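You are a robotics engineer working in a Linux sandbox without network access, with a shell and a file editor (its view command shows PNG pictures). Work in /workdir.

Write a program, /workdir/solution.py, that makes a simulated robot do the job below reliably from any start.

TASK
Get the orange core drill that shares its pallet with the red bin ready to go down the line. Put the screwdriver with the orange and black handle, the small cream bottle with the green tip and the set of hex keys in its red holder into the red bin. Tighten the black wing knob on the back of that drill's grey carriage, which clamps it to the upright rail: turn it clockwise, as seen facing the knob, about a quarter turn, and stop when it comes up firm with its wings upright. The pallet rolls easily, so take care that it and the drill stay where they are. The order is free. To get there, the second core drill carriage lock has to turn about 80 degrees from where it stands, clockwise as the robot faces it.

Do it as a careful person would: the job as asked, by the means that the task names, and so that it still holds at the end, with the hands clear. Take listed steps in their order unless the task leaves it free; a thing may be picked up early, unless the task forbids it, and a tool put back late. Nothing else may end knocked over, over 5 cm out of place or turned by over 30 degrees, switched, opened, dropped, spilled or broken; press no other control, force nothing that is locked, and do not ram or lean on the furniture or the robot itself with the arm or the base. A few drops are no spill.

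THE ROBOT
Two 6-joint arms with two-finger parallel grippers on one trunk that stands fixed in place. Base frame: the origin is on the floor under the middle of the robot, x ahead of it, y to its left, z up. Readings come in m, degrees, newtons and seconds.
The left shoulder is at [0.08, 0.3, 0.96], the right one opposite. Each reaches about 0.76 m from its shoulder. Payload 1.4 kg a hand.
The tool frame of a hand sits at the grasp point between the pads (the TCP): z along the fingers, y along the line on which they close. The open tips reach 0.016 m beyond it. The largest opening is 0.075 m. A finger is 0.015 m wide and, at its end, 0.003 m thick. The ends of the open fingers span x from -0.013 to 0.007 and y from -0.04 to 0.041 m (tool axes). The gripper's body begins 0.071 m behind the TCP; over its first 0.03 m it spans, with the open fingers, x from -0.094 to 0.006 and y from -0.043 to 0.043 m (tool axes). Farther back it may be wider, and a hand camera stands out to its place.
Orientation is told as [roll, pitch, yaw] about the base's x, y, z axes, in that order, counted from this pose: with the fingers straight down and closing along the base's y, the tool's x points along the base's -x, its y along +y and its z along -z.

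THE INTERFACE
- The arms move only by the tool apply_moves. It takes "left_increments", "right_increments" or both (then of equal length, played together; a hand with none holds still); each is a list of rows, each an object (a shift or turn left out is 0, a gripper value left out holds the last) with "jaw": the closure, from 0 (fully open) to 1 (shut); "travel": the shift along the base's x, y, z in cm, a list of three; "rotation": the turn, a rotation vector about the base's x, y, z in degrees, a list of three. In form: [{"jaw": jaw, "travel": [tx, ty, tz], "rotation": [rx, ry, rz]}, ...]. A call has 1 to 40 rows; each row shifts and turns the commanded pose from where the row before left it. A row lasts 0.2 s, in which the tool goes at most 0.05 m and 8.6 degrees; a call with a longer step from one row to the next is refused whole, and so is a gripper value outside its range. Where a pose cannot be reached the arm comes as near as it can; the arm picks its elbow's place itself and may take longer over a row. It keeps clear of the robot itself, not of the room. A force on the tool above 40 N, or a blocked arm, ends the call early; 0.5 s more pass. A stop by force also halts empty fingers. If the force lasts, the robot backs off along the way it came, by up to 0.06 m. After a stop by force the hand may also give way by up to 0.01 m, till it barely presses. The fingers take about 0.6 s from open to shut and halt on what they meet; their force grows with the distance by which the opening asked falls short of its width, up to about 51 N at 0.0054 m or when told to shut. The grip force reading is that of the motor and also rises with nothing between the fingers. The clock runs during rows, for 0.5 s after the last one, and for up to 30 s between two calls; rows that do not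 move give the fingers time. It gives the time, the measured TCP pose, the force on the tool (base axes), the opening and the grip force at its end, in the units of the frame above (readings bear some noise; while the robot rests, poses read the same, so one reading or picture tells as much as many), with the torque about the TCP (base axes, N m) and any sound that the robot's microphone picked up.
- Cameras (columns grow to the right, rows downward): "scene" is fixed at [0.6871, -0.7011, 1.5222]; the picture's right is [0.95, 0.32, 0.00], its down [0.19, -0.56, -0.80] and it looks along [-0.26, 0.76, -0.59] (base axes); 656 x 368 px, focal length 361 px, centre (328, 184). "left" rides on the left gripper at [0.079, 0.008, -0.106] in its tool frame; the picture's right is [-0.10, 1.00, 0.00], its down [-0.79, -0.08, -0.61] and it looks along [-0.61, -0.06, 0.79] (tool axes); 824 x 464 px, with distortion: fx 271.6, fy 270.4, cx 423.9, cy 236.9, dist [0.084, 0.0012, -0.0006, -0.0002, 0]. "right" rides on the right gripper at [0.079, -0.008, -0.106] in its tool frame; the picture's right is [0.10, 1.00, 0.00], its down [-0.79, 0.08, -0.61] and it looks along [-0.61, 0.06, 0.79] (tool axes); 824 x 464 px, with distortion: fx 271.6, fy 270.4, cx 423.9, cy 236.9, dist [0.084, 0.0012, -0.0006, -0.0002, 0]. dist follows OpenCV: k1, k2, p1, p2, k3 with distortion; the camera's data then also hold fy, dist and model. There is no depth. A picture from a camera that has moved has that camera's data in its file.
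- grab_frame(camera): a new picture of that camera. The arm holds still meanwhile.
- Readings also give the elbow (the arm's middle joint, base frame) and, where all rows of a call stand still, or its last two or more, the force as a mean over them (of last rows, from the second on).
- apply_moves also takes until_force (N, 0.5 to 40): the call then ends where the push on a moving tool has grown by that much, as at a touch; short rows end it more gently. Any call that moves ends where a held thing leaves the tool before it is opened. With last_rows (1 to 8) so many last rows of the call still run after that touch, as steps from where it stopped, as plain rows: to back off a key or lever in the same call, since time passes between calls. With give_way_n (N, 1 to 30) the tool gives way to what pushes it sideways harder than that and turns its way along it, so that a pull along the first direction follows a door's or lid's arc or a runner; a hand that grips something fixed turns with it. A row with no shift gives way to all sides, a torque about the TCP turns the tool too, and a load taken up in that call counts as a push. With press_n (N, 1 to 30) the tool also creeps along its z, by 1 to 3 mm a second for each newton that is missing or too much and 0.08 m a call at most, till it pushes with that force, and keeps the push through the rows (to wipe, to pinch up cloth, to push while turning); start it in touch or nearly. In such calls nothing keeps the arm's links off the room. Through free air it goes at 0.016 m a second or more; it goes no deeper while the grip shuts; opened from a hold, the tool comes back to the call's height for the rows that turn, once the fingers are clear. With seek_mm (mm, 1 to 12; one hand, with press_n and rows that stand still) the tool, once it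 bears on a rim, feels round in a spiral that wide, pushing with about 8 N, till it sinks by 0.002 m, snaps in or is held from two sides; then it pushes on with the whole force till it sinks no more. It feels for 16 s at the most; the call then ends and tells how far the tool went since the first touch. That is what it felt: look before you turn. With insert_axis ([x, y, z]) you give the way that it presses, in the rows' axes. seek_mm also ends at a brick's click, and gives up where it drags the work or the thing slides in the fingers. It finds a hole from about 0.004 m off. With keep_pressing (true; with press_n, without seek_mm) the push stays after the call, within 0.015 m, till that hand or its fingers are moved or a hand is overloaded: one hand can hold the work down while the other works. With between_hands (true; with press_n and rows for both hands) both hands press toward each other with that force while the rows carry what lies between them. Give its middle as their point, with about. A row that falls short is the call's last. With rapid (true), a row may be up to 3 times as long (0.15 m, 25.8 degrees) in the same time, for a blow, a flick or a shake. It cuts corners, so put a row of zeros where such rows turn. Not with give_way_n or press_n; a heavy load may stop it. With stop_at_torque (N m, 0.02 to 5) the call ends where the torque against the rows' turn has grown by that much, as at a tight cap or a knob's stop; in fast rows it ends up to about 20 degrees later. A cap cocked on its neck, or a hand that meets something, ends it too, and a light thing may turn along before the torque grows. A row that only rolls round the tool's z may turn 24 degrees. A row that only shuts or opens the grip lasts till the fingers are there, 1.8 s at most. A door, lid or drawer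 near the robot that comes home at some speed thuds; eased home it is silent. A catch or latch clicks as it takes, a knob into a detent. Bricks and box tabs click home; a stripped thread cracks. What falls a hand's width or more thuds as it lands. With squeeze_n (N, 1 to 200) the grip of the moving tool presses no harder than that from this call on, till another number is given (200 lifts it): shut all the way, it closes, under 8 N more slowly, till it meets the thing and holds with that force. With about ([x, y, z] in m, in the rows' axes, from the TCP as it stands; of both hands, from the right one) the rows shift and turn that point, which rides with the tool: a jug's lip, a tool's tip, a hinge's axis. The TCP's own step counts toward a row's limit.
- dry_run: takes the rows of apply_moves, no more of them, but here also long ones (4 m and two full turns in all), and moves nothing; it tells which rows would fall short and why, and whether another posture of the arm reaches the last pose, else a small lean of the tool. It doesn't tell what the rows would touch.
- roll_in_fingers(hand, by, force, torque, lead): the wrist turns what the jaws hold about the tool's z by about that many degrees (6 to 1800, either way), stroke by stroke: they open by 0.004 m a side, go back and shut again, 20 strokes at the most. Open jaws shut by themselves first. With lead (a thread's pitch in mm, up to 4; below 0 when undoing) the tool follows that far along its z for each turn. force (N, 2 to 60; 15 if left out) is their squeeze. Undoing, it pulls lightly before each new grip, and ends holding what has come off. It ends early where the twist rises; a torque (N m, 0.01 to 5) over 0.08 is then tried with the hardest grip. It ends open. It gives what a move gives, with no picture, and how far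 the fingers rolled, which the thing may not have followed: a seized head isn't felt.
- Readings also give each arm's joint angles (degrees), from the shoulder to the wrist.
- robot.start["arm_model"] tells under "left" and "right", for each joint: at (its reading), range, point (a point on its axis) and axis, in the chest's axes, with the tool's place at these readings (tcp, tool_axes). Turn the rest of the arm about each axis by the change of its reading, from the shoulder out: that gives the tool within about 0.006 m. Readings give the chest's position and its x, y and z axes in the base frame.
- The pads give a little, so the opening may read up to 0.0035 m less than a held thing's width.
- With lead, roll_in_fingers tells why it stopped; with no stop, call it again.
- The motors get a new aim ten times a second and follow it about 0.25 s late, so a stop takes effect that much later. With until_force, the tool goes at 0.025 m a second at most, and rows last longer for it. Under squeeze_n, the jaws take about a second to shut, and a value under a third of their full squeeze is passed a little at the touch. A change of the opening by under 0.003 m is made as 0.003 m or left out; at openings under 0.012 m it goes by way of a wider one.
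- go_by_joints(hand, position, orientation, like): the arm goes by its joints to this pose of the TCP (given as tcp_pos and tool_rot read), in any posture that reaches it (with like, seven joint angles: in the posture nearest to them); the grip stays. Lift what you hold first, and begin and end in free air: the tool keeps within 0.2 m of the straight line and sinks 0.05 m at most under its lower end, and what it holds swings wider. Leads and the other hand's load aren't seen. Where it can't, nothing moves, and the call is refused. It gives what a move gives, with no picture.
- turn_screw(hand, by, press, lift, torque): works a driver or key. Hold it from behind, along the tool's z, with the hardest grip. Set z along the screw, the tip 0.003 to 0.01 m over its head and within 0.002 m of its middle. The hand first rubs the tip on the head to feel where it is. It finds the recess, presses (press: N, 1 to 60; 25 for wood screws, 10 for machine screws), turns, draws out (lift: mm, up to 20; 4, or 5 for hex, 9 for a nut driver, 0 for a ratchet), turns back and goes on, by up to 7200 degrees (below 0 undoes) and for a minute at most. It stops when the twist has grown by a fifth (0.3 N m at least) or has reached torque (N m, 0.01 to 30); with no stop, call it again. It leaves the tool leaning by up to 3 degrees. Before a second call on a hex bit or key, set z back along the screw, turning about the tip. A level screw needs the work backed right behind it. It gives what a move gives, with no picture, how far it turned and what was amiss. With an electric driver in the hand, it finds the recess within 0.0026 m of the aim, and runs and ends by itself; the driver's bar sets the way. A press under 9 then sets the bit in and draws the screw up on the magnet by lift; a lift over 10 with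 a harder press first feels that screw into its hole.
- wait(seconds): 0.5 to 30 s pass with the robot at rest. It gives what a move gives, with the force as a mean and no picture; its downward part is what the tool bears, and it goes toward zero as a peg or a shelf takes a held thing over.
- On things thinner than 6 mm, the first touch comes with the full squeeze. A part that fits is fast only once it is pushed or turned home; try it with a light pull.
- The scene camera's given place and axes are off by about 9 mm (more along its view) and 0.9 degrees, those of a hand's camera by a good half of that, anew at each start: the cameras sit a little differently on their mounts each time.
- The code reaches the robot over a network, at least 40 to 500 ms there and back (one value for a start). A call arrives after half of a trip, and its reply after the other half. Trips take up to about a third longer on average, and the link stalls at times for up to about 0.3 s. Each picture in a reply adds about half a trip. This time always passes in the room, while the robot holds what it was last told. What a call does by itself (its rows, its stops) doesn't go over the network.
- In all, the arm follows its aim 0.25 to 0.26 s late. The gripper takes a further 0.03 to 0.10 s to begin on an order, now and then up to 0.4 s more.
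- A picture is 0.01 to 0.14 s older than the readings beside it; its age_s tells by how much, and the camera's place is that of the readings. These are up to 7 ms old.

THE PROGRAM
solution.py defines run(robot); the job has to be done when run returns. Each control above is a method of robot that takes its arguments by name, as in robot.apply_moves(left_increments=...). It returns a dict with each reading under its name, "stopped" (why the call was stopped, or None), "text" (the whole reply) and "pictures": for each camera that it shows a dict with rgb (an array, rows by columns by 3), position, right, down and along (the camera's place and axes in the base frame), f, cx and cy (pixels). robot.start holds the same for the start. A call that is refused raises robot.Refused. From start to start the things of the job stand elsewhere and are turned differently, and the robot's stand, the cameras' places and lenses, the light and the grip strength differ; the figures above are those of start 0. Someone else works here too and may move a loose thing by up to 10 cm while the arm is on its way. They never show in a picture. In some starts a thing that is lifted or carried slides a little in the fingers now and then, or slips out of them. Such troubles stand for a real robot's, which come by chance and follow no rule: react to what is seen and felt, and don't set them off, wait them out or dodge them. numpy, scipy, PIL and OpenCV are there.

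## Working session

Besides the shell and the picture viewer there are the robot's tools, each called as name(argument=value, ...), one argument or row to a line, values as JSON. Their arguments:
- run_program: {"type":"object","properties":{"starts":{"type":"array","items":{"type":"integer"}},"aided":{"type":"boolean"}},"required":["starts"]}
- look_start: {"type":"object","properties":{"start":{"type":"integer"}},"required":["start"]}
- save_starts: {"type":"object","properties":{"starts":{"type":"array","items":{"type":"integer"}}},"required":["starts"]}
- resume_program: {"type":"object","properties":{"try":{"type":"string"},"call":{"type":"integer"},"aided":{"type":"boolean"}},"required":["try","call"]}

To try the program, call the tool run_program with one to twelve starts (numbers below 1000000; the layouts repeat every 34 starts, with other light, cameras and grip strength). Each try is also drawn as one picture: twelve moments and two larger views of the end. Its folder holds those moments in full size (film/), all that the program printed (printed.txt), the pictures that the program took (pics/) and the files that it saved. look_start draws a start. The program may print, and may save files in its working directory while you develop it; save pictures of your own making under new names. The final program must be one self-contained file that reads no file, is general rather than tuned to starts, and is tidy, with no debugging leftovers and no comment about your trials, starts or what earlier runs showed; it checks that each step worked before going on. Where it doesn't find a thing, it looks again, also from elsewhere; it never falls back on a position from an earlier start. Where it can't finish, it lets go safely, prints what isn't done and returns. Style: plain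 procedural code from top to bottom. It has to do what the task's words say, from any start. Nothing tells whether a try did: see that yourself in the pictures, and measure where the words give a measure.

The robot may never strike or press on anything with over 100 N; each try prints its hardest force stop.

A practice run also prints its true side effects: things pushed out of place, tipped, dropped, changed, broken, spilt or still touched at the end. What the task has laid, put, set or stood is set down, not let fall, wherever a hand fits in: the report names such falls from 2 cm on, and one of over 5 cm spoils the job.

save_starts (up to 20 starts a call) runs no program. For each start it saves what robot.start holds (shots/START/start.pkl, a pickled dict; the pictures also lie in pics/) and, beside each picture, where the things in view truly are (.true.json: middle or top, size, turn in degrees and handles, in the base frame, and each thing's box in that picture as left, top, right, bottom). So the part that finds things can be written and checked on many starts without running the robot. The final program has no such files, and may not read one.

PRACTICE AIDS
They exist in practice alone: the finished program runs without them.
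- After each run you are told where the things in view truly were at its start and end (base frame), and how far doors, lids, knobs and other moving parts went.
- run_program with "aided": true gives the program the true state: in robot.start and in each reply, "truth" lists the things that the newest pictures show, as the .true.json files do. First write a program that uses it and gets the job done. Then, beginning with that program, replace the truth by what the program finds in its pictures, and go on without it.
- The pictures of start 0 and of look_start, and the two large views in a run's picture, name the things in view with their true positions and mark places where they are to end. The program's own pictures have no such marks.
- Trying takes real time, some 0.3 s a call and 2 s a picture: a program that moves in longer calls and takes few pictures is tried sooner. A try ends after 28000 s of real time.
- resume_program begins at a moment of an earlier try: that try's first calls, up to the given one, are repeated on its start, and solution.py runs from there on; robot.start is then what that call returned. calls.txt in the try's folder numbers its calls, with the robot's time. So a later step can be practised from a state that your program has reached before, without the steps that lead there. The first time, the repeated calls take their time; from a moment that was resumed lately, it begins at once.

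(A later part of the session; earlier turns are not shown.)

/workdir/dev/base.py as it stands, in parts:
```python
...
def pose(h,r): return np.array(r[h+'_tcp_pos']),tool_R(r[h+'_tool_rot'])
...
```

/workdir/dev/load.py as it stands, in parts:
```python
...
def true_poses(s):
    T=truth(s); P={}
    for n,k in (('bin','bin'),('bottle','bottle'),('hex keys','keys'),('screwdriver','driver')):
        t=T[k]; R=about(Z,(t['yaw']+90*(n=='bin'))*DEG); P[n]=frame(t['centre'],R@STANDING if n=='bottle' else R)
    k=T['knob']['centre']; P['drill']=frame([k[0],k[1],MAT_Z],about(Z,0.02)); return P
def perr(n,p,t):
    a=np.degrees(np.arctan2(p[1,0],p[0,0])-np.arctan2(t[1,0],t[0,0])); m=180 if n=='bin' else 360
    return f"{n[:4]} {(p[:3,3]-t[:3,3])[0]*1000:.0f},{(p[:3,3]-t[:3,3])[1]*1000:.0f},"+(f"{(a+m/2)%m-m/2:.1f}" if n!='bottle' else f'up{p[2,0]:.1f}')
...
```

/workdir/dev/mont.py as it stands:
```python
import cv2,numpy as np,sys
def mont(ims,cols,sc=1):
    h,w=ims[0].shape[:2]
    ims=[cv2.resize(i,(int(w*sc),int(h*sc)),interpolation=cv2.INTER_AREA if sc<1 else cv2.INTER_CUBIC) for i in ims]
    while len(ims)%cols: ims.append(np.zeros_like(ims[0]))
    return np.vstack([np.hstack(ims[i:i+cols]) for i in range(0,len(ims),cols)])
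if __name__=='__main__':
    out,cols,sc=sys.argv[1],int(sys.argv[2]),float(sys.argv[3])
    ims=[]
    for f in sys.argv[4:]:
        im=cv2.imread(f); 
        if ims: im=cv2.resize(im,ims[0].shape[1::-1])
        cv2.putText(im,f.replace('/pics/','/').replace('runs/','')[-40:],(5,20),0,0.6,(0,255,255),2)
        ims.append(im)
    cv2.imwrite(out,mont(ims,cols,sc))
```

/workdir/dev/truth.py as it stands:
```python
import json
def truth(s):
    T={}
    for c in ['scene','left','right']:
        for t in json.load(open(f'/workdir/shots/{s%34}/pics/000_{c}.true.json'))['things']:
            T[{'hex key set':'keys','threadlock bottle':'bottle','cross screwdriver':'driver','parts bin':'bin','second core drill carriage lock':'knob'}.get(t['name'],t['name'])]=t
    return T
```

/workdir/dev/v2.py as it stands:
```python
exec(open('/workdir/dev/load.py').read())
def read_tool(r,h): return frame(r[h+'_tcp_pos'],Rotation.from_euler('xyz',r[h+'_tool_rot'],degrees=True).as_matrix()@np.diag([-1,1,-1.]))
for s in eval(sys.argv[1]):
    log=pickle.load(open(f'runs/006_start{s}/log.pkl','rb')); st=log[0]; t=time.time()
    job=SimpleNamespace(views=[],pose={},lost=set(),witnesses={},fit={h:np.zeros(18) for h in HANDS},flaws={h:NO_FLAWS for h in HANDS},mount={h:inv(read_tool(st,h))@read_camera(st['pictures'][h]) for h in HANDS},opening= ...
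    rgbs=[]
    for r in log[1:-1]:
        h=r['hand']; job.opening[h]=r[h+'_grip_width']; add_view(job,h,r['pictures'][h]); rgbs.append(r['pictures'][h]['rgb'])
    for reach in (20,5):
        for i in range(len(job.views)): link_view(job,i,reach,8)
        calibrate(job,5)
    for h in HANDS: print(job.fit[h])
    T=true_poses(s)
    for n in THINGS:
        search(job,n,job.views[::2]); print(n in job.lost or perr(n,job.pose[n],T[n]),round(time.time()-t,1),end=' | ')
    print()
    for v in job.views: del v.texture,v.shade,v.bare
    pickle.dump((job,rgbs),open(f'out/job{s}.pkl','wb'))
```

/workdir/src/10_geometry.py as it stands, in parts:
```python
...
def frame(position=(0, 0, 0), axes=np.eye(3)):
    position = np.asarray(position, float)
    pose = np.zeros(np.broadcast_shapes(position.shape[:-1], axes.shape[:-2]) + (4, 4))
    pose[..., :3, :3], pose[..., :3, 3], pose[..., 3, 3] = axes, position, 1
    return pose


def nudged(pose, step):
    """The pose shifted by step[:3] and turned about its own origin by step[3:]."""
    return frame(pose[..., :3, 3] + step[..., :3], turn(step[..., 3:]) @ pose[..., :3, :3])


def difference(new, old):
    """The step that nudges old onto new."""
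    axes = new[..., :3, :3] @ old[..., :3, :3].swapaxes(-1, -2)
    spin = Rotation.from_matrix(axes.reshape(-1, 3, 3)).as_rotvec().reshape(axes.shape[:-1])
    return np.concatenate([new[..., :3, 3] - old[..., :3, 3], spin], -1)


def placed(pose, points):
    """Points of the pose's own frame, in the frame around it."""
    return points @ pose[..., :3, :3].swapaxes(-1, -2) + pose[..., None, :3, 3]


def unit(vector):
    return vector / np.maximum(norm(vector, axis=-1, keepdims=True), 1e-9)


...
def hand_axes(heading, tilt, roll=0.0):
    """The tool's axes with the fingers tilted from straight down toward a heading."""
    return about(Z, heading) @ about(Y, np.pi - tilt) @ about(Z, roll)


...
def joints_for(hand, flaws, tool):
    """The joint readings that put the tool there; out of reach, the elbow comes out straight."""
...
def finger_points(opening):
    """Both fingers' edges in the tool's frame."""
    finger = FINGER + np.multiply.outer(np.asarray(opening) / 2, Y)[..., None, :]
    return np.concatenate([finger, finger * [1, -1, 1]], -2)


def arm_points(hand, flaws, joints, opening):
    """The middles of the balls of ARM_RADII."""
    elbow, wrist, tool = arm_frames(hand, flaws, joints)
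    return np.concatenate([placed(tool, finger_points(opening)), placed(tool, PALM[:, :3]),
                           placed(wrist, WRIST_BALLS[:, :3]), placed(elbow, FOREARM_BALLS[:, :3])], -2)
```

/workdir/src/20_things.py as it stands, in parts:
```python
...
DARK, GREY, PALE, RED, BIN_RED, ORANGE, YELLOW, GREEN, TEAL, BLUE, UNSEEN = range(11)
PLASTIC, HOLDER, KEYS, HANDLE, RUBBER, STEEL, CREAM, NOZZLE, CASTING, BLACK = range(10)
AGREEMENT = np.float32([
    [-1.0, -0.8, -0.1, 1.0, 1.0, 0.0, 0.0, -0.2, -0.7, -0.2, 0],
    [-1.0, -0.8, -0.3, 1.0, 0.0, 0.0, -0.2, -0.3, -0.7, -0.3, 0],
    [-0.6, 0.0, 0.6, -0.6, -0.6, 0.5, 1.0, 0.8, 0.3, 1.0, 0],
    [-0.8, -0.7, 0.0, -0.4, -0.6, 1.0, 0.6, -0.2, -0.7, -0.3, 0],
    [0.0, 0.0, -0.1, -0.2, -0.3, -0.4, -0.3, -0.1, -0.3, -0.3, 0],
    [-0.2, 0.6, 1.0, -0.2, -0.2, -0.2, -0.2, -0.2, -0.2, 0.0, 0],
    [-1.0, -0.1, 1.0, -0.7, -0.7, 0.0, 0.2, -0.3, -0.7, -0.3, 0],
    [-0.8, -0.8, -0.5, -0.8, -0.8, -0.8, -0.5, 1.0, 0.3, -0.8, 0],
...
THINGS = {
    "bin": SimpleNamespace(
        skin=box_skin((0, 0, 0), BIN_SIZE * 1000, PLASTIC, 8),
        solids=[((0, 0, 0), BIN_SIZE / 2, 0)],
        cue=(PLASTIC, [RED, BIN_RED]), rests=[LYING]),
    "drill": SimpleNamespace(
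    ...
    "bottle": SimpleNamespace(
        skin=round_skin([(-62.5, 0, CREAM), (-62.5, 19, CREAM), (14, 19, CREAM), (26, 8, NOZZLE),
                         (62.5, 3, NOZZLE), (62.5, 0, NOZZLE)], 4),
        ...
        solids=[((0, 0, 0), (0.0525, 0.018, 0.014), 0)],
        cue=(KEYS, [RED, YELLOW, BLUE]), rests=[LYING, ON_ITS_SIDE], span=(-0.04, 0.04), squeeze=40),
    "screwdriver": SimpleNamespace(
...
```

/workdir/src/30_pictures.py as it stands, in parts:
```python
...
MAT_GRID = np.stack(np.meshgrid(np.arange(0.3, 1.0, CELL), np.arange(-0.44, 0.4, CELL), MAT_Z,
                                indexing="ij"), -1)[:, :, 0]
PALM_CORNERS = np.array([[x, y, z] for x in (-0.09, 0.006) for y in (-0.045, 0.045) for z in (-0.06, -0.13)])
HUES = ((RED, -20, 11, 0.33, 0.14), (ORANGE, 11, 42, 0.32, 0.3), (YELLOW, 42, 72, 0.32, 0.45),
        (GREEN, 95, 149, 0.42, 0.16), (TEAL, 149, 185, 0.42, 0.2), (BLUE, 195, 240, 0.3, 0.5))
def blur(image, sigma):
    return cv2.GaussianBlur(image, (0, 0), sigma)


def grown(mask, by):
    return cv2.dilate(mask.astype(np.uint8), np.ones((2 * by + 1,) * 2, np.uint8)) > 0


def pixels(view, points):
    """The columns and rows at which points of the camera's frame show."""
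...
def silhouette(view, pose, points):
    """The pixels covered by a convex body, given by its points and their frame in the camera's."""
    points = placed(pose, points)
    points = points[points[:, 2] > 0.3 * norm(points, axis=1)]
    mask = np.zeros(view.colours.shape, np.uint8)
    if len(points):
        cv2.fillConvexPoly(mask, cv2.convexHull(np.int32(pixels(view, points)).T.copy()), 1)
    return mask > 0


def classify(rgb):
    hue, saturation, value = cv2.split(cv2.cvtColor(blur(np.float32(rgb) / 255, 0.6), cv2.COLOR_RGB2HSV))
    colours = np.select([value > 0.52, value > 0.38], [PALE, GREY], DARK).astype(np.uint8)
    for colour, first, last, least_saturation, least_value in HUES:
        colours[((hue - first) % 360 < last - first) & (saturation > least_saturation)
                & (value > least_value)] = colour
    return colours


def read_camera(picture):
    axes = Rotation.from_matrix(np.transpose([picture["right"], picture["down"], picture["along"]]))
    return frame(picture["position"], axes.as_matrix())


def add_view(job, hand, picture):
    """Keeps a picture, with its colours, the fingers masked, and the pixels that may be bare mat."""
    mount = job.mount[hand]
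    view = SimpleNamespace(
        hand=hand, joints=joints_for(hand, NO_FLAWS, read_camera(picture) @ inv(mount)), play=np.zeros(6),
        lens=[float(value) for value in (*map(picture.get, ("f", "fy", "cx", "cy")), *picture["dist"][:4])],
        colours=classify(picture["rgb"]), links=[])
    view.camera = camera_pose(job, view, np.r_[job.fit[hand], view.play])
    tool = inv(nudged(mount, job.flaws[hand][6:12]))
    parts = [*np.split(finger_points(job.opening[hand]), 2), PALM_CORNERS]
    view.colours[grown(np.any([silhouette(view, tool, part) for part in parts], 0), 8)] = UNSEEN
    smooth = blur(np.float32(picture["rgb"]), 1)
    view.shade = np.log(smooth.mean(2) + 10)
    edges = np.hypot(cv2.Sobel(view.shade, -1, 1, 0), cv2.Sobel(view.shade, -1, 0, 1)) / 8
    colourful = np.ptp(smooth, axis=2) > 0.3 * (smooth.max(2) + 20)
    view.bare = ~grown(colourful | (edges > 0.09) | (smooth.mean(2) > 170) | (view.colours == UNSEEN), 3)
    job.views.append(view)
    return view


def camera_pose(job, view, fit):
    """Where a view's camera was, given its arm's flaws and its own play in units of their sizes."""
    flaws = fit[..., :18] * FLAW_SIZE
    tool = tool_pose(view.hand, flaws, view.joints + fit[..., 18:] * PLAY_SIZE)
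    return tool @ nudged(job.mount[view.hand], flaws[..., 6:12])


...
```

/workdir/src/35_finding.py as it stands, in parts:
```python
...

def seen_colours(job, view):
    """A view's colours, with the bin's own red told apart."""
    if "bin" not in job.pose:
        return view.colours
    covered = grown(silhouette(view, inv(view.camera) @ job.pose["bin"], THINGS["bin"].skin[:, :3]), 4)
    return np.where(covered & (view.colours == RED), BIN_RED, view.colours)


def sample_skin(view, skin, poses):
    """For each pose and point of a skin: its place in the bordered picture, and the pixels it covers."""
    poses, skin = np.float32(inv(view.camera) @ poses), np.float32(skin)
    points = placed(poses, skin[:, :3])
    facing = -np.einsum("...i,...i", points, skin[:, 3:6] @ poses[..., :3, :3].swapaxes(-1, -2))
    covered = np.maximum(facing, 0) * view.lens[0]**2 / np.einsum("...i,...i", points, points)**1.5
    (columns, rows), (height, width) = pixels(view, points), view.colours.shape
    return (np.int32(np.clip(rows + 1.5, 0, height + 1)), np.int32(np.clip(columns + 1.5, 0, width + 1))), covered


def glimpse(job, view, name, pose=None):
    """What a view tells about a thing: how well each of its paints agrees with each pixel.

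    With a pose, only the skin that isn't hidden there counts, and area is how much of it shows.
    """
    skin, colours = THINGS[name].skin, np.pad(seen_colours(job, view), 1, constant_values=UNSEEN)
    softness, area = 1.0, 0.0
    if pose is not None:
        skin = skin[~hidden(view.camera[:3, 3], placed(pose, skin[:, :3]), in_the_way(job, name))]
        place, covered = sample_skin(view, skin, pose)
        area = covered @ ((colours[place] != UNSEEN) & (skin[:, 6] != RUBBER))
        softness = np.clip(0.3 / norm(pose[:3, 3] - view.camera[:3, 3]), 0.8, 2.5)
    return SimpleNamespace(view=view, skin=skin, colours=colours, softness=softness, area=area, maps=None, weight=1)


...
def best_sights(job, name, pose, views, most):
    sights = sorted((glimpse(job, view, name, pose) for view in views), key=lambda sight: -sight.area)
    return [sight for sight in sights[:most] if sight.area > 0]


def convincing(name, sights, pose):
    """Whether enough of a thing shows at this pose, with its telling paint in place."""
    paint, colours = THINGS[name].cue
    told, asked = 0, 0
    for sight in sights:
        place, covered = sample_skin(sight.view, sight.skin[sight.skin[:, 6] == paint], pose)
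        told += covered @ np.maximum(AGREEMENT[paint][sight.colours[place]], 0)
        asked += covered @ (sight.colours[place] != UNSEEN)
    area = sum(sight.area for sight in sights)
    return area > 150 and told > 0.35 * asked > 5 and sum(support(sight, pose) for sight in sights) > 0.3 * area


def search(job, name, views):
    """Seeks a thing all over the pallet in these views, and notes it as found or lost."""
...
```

View /workdir/out/m.png

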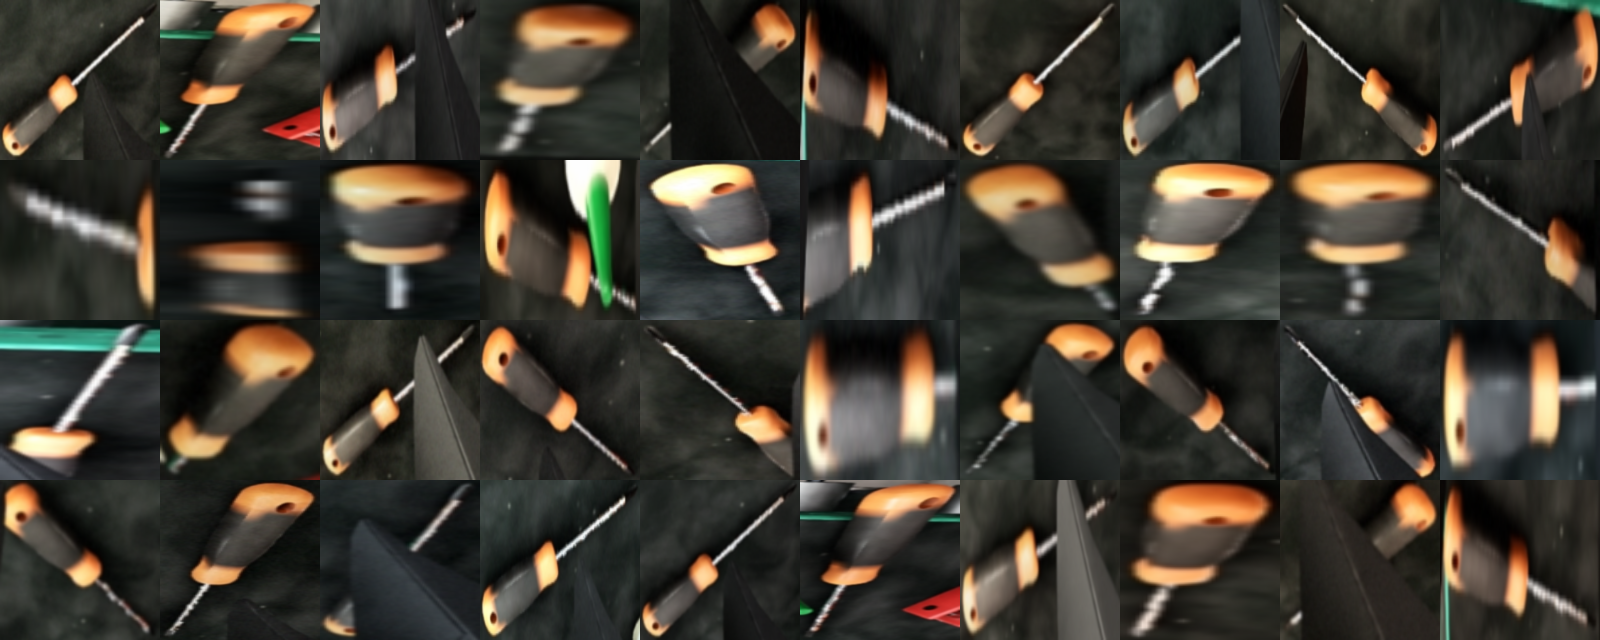

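```bash
cd /workdir && python - <<'E'
p='/workdir/src/30_pictures.py'; s=open(p).read()
a=s.index('def classify'); b=s.index('def read_camera')
s=s[:a]+'''def classify(rgb, mat_value):
    """Each pixel's colour; greys count by how much brighter they are than the mat."""
    hue, saturation, value = cv2.split(cv2.cvtColor(blur(rgb, 0.6), cv2.COLOR_RGB2HSV))
    colours = np.digitize(value, 1.4 * mat_value + np.array([0.06, 0.22])).astype(np.uint8)
    for colour, first, last, least_saturation, least_value in HUES:
        colours[((hue - first) % 360 < last - first) & (saturation > least_saturation)
                & (value > least_value)] = colour
    return colours


'''+s[b:]
a=s.index('def add_view'); b=s.index('def camera_pose')
s=s[:a]+'''def add_view(job, hand, picture):
    """Keeps a picture: its colours, with the fingers masked, and the pixels that may be bare mat."""
    rgb, mount = np.float32(picture["rgb"]) / 255, job.mount[hand]
    view = SimpleNamespace(
        hand=hand, joints=joints_for(hand, NO_FLAWS, read_camera(picture) @ inv(mount)), play=np.zeros(6),
        lens=[float(value) for value in (*map(picture.get, ("f", "fy", "cx", "cy")), *picture["dist"][:4])],
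        shape=rgb.shape[:2], links=[])
    view.camera = camera_pose(job, view, np.r_[job.fit[hand], view.play])
    tool = inv(nudged(mount, job.flaws[hand][6:12]))
    parts = [*np.split(finger_points(job.opening[hand]), 2), PALM_CORNERS]
    fingers = grown(np.any([silhouette(view, tool, part) for part in parts], 0), 6 if job.calibrated else 14)
    smooth = blur(rgb, 1)
    view.shade = np.log(smooth.mean(2) + 0.04)
    edges = np.hypot(cv2.Sobel(view.shade, -1, 1, 0), cv2.Sobel(view.shade, -1, 0, 1)) / 8
    colourful = np.ptp(smooth, axis=2) > 0.3 * (smooth.max(2) + 0.08)
    view.bare = ~grown(colourful | (edges > 0.09) | (smooth.mean(2) > 0.67) | fingers, 3)
    mat = view.bare & silhouette(view, inv(view.camera), MAT_GRID[50:250:5, ::5].reshape(-1, 3))
    view.colours = classify(rgb, np.median(smooth[mat].max(1)) if mat.sum() > 3000 else 0.2)
    view.colours[fingers] = UNSEEN
    job.views.append(view)
    return view


'''+s[b:]
s=s.replace("np.zeros(view.colours.shape, np.uint8)","np.zeros(view.shape, np.uint8)").replace("(ORANGE, 11, 42, 0.32, 0.3), (YELLOW, 42, 72, 0.32, 0.45)","(ORANGE, 11, 44, 0.27, 0.25), (YELLOW, 44, 72, 0.3, 0.45)")
open(p,'w').write(s)
p='/workdir/src/35_finding.py'; s=open(p).read()
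s=s.replace("pixels(view, points), view.colours.shape","pixels(view, points), view.shape")
open(p,'w').write(s)
E
sed -i 's/job=SimpleNamespace(views=\[\],/job=SimpleNamespace(calibrated=False,views=[],/' dev/v1.py dev/v2.py
(OMP_NUM_THREADS=1 python dev/v2.py '(2,)' & OMP_NUM_THREADS=1 python dev/v2.py '(10,12)'; wait)
cat > dev/v7.py <<'E'
exec(open('/workdir/dev/load.py').read())
print('DARK GREY PALE RED BRED ORAN YELL GREEN TEAL BLUE'); PN='PLASTIC HOLDER KEYS HANDLE RUBBER STEEL CREAM NOZZLE CASTING'.split()
PAL=np.uint8([[0,0,0],[110,110,110],[255,255,255],[0,0,255],[0,0,140],[0,140,255],[0,255,255],[0,200,0],[200,200,0],[255,0,0],[80,0,80]]); ims=[]
for s in (2,10,12):
    job,rgbs=pickle.load(open(f'out/job{s}.pkl','rb')); Hh=np.zeros((9,11))
    for n,p in job.pose.items():
        for g in best_sights(job,n,p,job.views,30):
            pl,w=sample_skin(g.view,g.skin,p); np.add.at(Hh,(np.int32(g.skin[:,6]),g.colours[pl]),w)
    for k in range(9): print(PN[k].ljust(8),np.int32(100*Hh[k,:10]/Hh[k,:10].sum()))
    for i in(20,22): ims+=[rgbs[i][...,::-1],PAL[job.views[i].colours]]
cv2.imwrite('out/m.png',mont(ims,4,.55))
E
python dev/v7.py
```

```text
[-0.07  1.1   0.1  -0.13  0.24 -0.39  0.48  1.2  -0.99  0.12 -0.05 -0.34 -0.7   0.16  1.05  0.22 -1.29  0.19]
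[-0.53  0.59  1.13  0.57 -0.33 -1.54  0.08 -0.34 -0.33  1.47 -0.43 -0.26  0.7  -0.16  0.64 -0.24 -1.32 -0.19]
bin -6,-3,0.5 14.9 | dril 13,2,-1.8 17.3 | bott -6,-2,up1.0 19.3 | hex  -9,-3,-0.3 21.6 | True 24.1 | 
[ 0.71  0.57  1.01 -0.61  0.39  0.74  0.05  0.82 -0.96  0.51 -1.14 -0.02  0.18  0.66  0.96  0.42 -1.02  0.32]
[-0.55  0.83 -0.12 -1.06 -1.57 -1.02 -1.22 -0.8   0.4  -0.73 -0.44 -0.03 -0.18 -0.66  0.29 -0.6  -1.35 -0.31]
bin 4,4,0.5 13.1 | dril 8,6,0.4 15.3 | bott 4,5,up1.0 17.5 | hex  3,5,-0.5 20.0 | scre 1,6,-2.5 22.8 | 
[ 0.23  1.39  0.56  1.39 -0.06  0.25  0.41  0.22 -2.55  0.96 -0.46  0.01  0.24  0.12  1.25  0.14 -1.26  0.07]
[-0.01  0.34  0.15  1.25 -0.2  -1.35 -0.05  0.1  -0.68  0.99 -1.6  -0.31 -0.24 -0.12 -0.07 -0.01 -0.8  -0.06]
bin -12,-2,-1.2 11.5 | dril -9,-2,0.4 13.8 | bott -14,-1,up1.0 15.7 | hex  -15,-2,-0.2 18.3 | scre -16,-2,0.0 21.3 | 
DARK GREY PALE RED BRED ORAN YELL GREEN TEAL BLUE
PLASTIC  [ 0  0  4  0 94  0  0  0  0  0]
HOLDER   [ 1  0  2 90  2  2  0  0  0  0]
KEYS     [ 0  1 57  9  0 16 10  0  0  4]
HANDLE   [-2147483648 -2147483648 -2147483648 -2147483648 -2147483648 -2147483648 -2147483648 -2147483648 -2147483648 -2147483648]
RUBBER   [-2147483648 -2147483648 -2147483648 -2147483648 -2147483648 -2147483648 -2147483648 -2147483648 -2147483648 -2147483648]
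STEEL    [-2147483648 -2147483648 -2147483648 -2147483648 -2147483648 -2147483648 -2147483648 -2147483648 -2147483648 -2147483648]
CREAM    [ 2  2 90  0  0  3  0  0  0  0]
NOZZLE   [ 0  3 18  0  0  1  0 74  0  0]
CASTING  [22 34 42  0  0  0  0  0  0  0]
PLASTIC  [ 1  0  0  0 98  0  0  0  0  0]
HOLDER   [ 1  0  0 94  0  3  0  0  0  0]
KEYS     [ 2  1 43  9  0 21 13  0  0  6]
HANDLE   [ 1  0  0  0  0 98  0  0  0  0]
RUBBER   [52 30  0  0  0 17  0  0  0  0]
STEEL    [17 15 65  0  0  1  0  0  0  0]
CREAM    [ 2  2 83  0  0 10  0  0  0  0]
NOZZLE   [ 0  1 15  0  0  0  0 82  0  0]
CASTING  [13 41 44  0  0  0  0  0  0  0]
PLASTIC  [ 2  0  0  0 96  0  0  0  0  0]
HOLDER   [12  0  2 81  0  2  0  0  0  0]
KEYS     [ 2  1 36  8  0 14 19  2  0 14]
HANDLE   [ 6  0  4  0  0 85  1  0  0  0]
RUBBER   [60 25  3  0  0 10  0  0  0  0]
STEEL    [49 26 18  0  0  4  0  0  0  0]
CREAM    [ 3  7 84  0  0  4  0  0  0  0]
NOZZLE   [ 0  1 18  0  0  0  0 78  1  0]
CASTING  [13 30 55  0  0  0  0  0  0  0]/workdir/dev/v7.py:9: RuntimeWarning: invalid value encountered in divide
  for k in range(9): print(PN[k].ljust(8),np.int32(100*Hh[k,:10]/Hh[k,:10].sum()))
/workdir/dev/v7.py:9: RuntimeWarning: invalid value encountered in cast
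  for k in range(9): print(PN[k].ljust(8),np.int32(100*Hh[k,:10]/Hh[k,:10].sum()))
```

View /workdir/out/m.png

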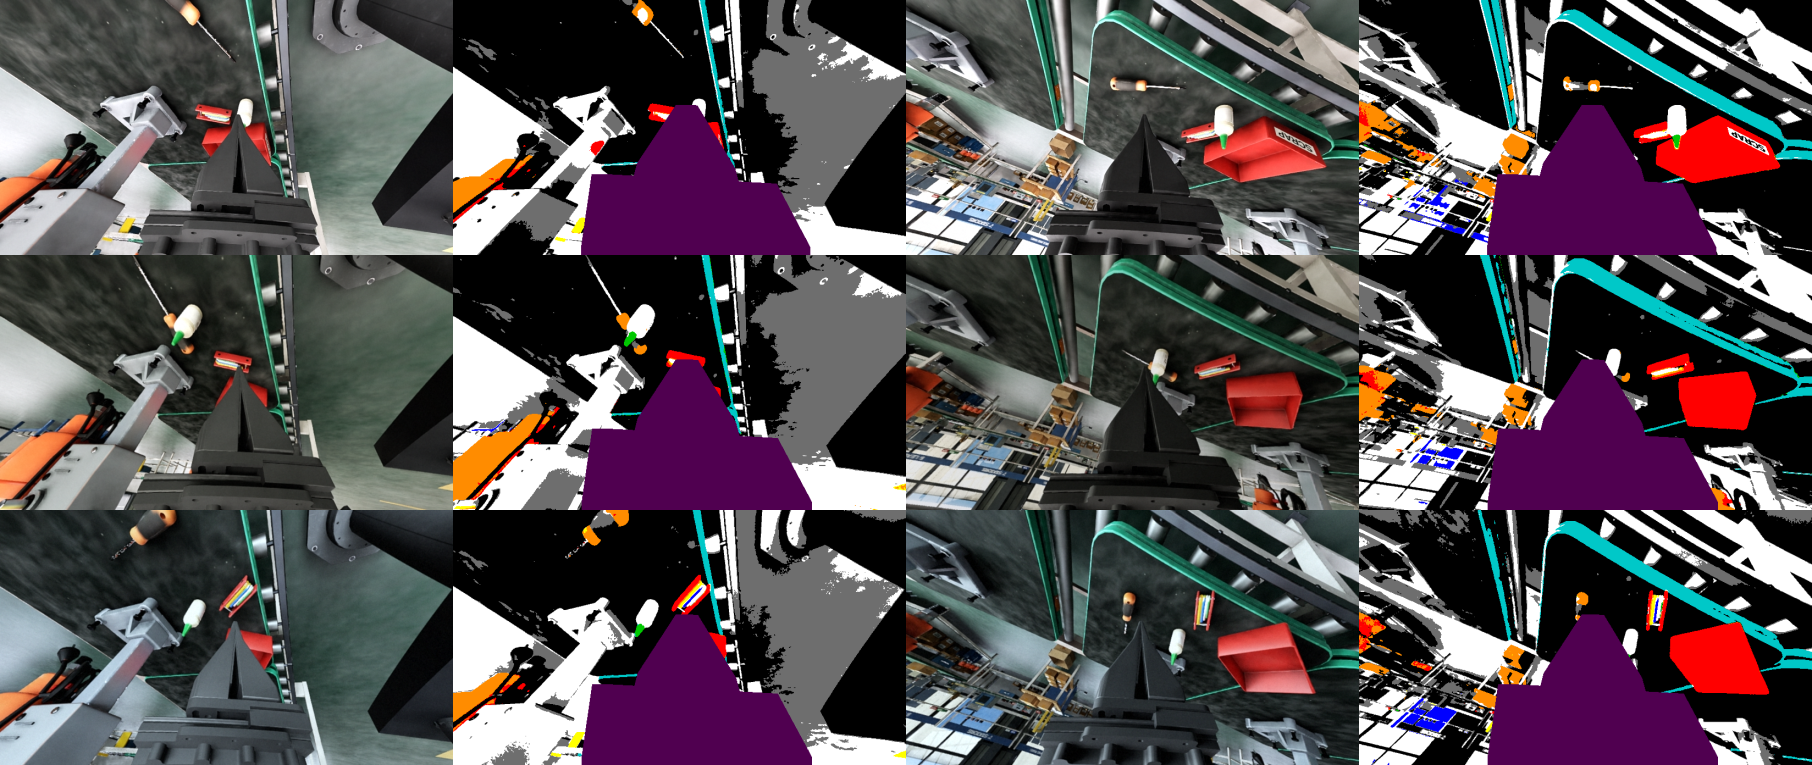

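```bash
cd /workdir && python - <<'E'
p='/workdir/src/20_things.py'; s=open(p).read()
s=s.replace("[-0.8, -0.7, 0.0, -0.4, -0.6, 1.0, 0.6, -0.2, -0.7, -0.3, 0]","[-0.8, -0.5, 0.5, -0.4, -0.6, 1.0, 0.7, -0.2, -0.7, -0.3, 0]")
s=s.replace("[0.0, 0.0, -0.1, -0.2, -0.3, -0.4, -0.3, -0.1, -0.3, -0.3, 0]","[0.0, 0.1, 0.0, -0.2, -0.3, -0.3, -0.3, -0.1, -0.3, -0.3, 0]")
s=s.replace("[-1.0, -0.1, 1.0, -0.7, -0.7, 0.0, 0.2, -0.3, -0.7, -0.3, 0]","[-1.0, -0.1, 1.0, -0.7, -0.7, 0.5, 0.5, -0.3, -0.7, -0.3, 0]")
s=s.replace("cue=(KEYS, [RED, YELLOW, BLUE])","cue=(KEYS, [RED, ORANGE, YELLOW, BLUE])")
open(p,'w').write(s)
p='/workdir/src/35_finding.py'; s=open(p).read()
a=s.index('def seen_colours'); b=s.index('def sample_skin')
s=s[:a]+'''def seen_colours(job, view, name):
    """A view's colours with the bin's own red told apart, and the other loose things masked."""
    colours = view.colours.copy()
    for other in job.pose.keys() - job.lost - {name, "drill"}:
        covered = silhouette(view, inv(view.camera) @ job.pose[other], THINGS[other].skin[:, :3])
        if other == "bin":
            colours[grown(covered, 4) & (colours == RED)] = BIN_RED
        else:
            colours[grown(covered, 1)] = UNSEEN
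    return colours


'''+s[b:]
s=s.replace("seen_colours(job, view), 1","seen_colours(job, view, name), 1")
s=s.replace("told += covered @ np.maximum(AGREEMENT[paint][sight.colours[place]], 0)","told += covered @ np.isin(sight.colours[place], colours)").replace("told > 0.35 * asked > 5","told > 0.2 * asked > 5")
open(p,'w').write(s)
E
cat > dev/v8.py <<'E'
exec(open('/workdir/dev/load.py').read())
ims=[]
for s in (2,10,12):
    job,rgbs=pickle.load(open(f'out/job{s}.pkl','rb')); T=true_poses(s)
    search(job,'screwdriver',job.views[::2]); print(perr('screwdriver',job.pose['screwdriver'],T['screwdriver']))
    for n in ('bottle','hex keys','screwdriver'):
        P=job.pose[n]
        for g in best_sights(job,n,P,job.views,2):
            v=g.view; i=[k for k,w in enumerate(job.views) if w is v][0]
            c,r=pixels(v,placed(inv(v.camera)@P,THINGS[n].skin[:,:3])); w=int(min(max(np.ptp(c),np.ptp(r))+20,460)); x0=int(np.clip((c.min()+c.max()-w)/2,0,824-w)); y0=int(np.clip((r.min()+r.max()-w)/2,0,464-w))
            im=cv2.resize(rgbs[i][y0:y0+w,x0:x0+w,::-1],(300,300),interpolation=cv2.INTER_CUBIC); _,cov=sample_skin(v,THINGS[n].skin,P)
            for a,b,k,q in zip(c,r,THINGS[n].skin[:,6],cov):
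                if q>0: cv2.circle(im,(int((a-x0+.5)*300/w),int((b-y0+.5)*300/w)),0,{HOLDER:(255,255,0),KEYS:(0,0,0),HANDLE:(255,0,0),RUBBER:(0,255,255),STEEL:(0,0,255),CREAM:(255,0,0),NOZZLE:(255,0,255)}[int(k)],-1)
            ims.append(im)
cv2.imwrite('out/m.png',mont(ims,6))
E
OMP_NUM_THREADS=1 python dev/v8.py
```

```text
scre -8,-4,0.7
scre 1,5,-2.4
scre -17,-2,0.2
```

View /workdir/out/m.png

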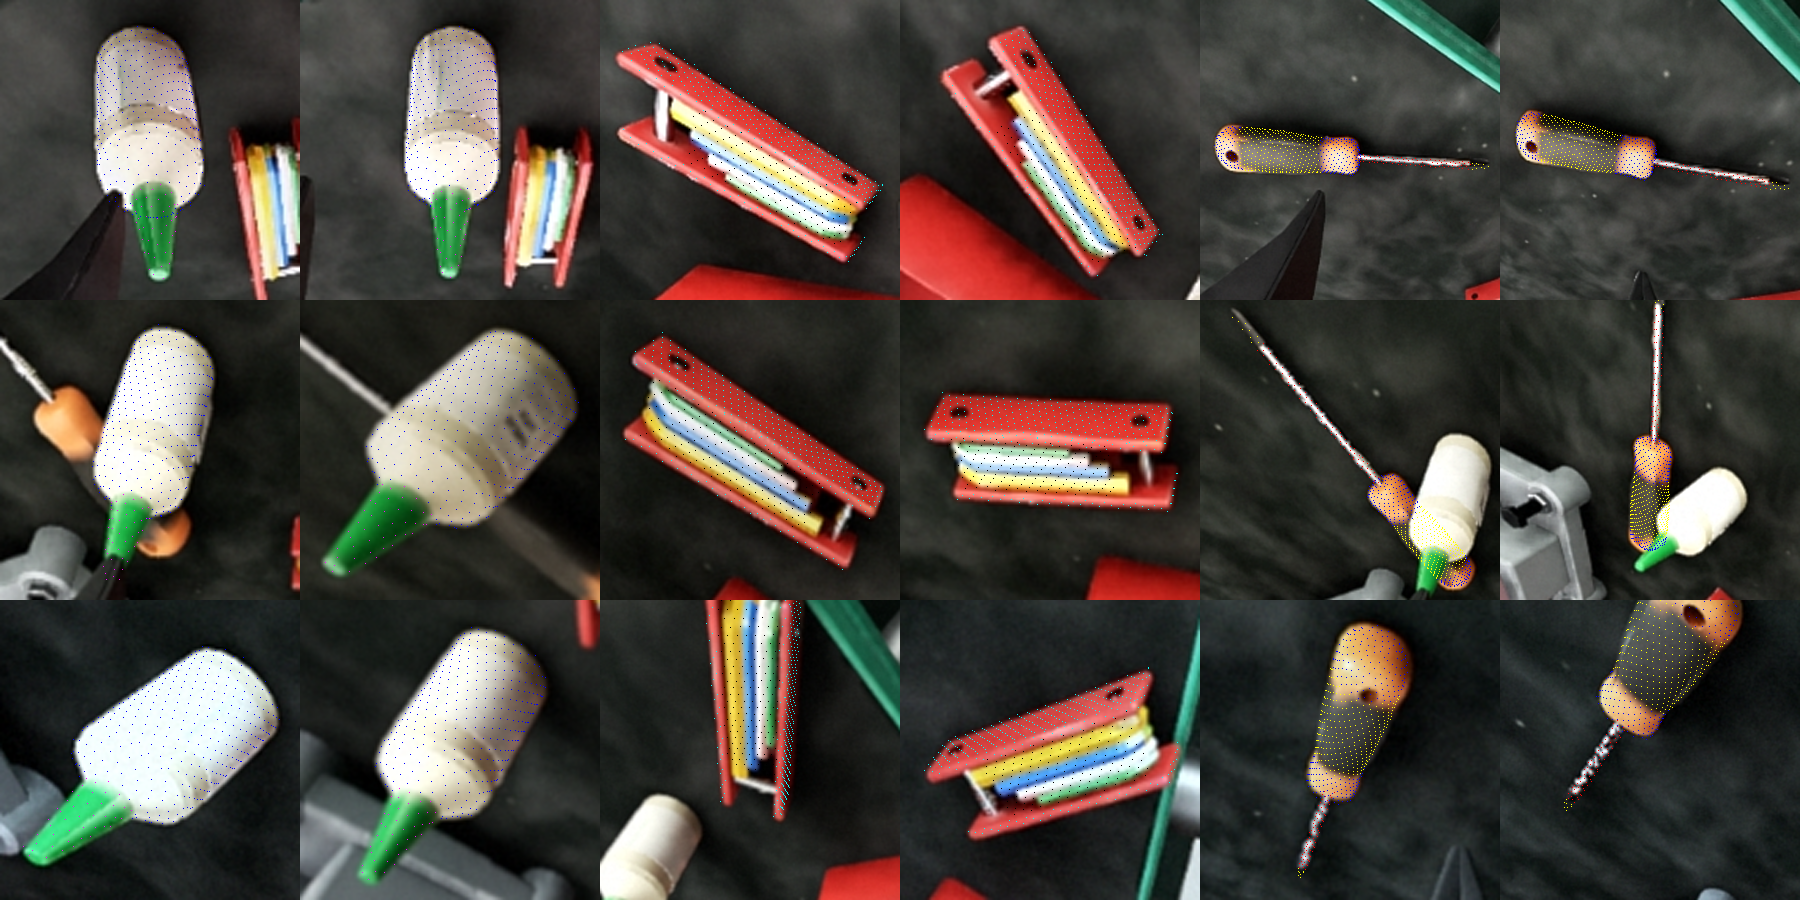

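```bash
cd /workdir && sed -i 's/(14, 19, CREAM), (26, 8, NOZZLE),/(15, 19, CREAM), (29, 7.5, NOZZLE),/' src/20_things.py && cat > dev/design.py <<'E'
exec(open('/workdir/dev/load.py').read())
job,rgbs=pickle.load(open('out/job2.pkl','rb')); v0=job.views[0]; h='left'
rng=np.random.default_rng(int(sys.argv[1]))
unseen=job.views[0].colours==UNSEEN   # shut fingers
N=6000
P=np.round(np.c_[rng.uniform(.33,.52,N),rng.uniform(-.06,.36,N),rng.uniform(.89,1.08,N)],2); A=np.round(np.c_[rng.uniform(-90,40,N),rng.uniform(-15,70,N),rng.uniform(-100,100,N)]/5)*5
T=frame(P,hand_axes(*(A*DEG).T)); q=joints_for(h,NO_FLAWS,T); ok=np.all((q>LOWEST+10*DEG)&(q<HIGHEST-10*DEG),1)
pts=arm_points(h,NO_FLAWS,q,np.zeros(N)); ok&=((pts[...,0]+ARM_RADII).max(1)<.53)&((pts[...,2]-ARM_RADII).min(1)>.875)&((pts[...,1]-ARM_RADII).min(1)>-.12)&((pts[:,:len(ARM_RADII)-4,0]).min(1)>.22)
P,A,T,q=P[ok],A[ok],T[ok],q[ok]; C=T@job.mount[h]
def seen(C,X):
    c,r=pixels(v0,placed(inv(C),X)); i=(c>15)&(c<809)&(r>15)&(r<449); return i&~unseen[np.clip(r,0,463).astype(int),np.clip(c,0,823).astype(int)]
G=np.stack(np.meshgrid(np.arange(.4,.72,.03),np.arange(-.15,.33,.03),.735),-1).reshape(-1,3); S=seen(C,G); steep=-unit(G-C[:,None,:3,3])[...,2]; W=S*np.clip(steep,0,1)**2*np.minimum(1,.35/norm(G-C[:,None,:3,3],axis=-1))
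K=np.array([[x,y,1.094] for x in(.6,.7) for y in(-.1,.1)]); ang=np.degrees(np.arccos(unit(K-C[:,None,:3,3])[...,0])); KS=(seen(C,K)&(ang<45)).all(1)
good=S.mean(1)>.45; print(len(P),good.sum(),(KS&good).sum())
J=[]
for qi in q:
    v=SimpleNamespace(hand=h,joints=qi); c=camera_pose(job,v,.01*np.eye(25,24,-1)); d=difference(c[1:],c[:1])/.01
    cov=d[18:].T@d[18:]+np.diag([.0008]*3+[.15*DEG]*3)**2; J.append(d[:18]@inv(cov)@d[:18].T)
J=np.array(J)
def cost(I):
    cov=inv(np.eye(18)+J[I].sum(0)); s=np.sqrt(np.diag(cov))*FLAW_SIZE
    cover=np.sort(W[I],0)[::-1][:3].sum(0); tr=np.abs(np.diff(q[I],axis=0)).max(1).sum()
    return (s[6:9]**2).sum()*1e6+(s[3:6]**2).sum()/DEG**2*3+6*np.mean(1/(cover+.2)**2)+5*max(0,2-KS[I].sum())+.2*tr,s[6:9]*1e3,cover.min()
cand=np.flatnonzero(good); I=list(rng.choice(cand,7))
for it in range(4):
    for k in range(7):
        I[k]=min(cand,key=lambda c:cost(I[:k]+[c]+I[k+1:])[0])
print(cost(I))
for i in I: print(tuple(P[i].tolist()+A[i].astype(int).tolist()),KS[i],S[i].mean().round(2),np.degrees(q[i]).round())
E
OMP_NUM_THREADS=1 python dev/design.py 1 & OMP_NUM_THREADS=1 python dev/design.py 2; wait
```

```text
2326 1389 23
(np.float64(6.199756753523664), array([0.48, 1.11, 0.76]), np.float64(0.850936225739072))
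(0.46, 0.07, 1.07, -40, 30, -100) True 0.79 [-21.  19.  70.  63.   9. -84.]
(0.36, 0.11, 0.92, -20, -5, -45) False 0.62 [-27.  30.  81.  74.   1. -51.]
(0.5, 0.09, 1.08, 20, 55, 90) False 0.74 [-42.  31.  62.  54. -47.  42.]
(0.49, 0.02, 1.02, -35, 25, 85) False 0.49 [-38.  35.  54.  66.  -1.  82.]
(0.41, 0.25, 0.93, -35, 0, 50) False 0.64 [-15.  21.  90.  68.   0.  70.]
(0.49, 0.09, 1.01, -50, 70, -95) True 0.57 [-10.  13. 120. -17.  38. -79.]
(0.45, 0.17, 0.93, -30, 70, -85) False 0.49 [ -3.   9. 149. -45.  25. -75.]
2237 1322 18
(np.float64(6.320628958437948), array([0.53, 1.12, 0.78]), np.float64(0.8716589425185738))
(0.47, 0.01, 0.92, -30, 65, -95) True 0.61 [-30.  21. 132. -37.  -0. -95.]
(0.47, 0.08, 1.05, -45, 50, -100) True 0.85 [-15.   8. 100.  26.  22. -80.]
(0.5, 0.14, 1.05, 20, 40, 85) False 0.83 [-34.  29.  61.  63. -31.  39.]
(0.39, 0.28, 0.97, -85, -10, 0) False 0.54 [-15.  18.  88.  77.  -9.  69.]
(0.51, 0.02, 1.01, -10, 35, 90) False 0.55 [-41.  36.  59.  54. -17.  63.]
(0.37, 0.24, 1.03, 35, 55, 60) False 0.85 [-35.  -5. 112.  47. -50.   2.]
(0.33, 0.07, 0.92, -5, -5, -20) False 0.46 [-34.  29.  82.  73.   2. -49.]
```

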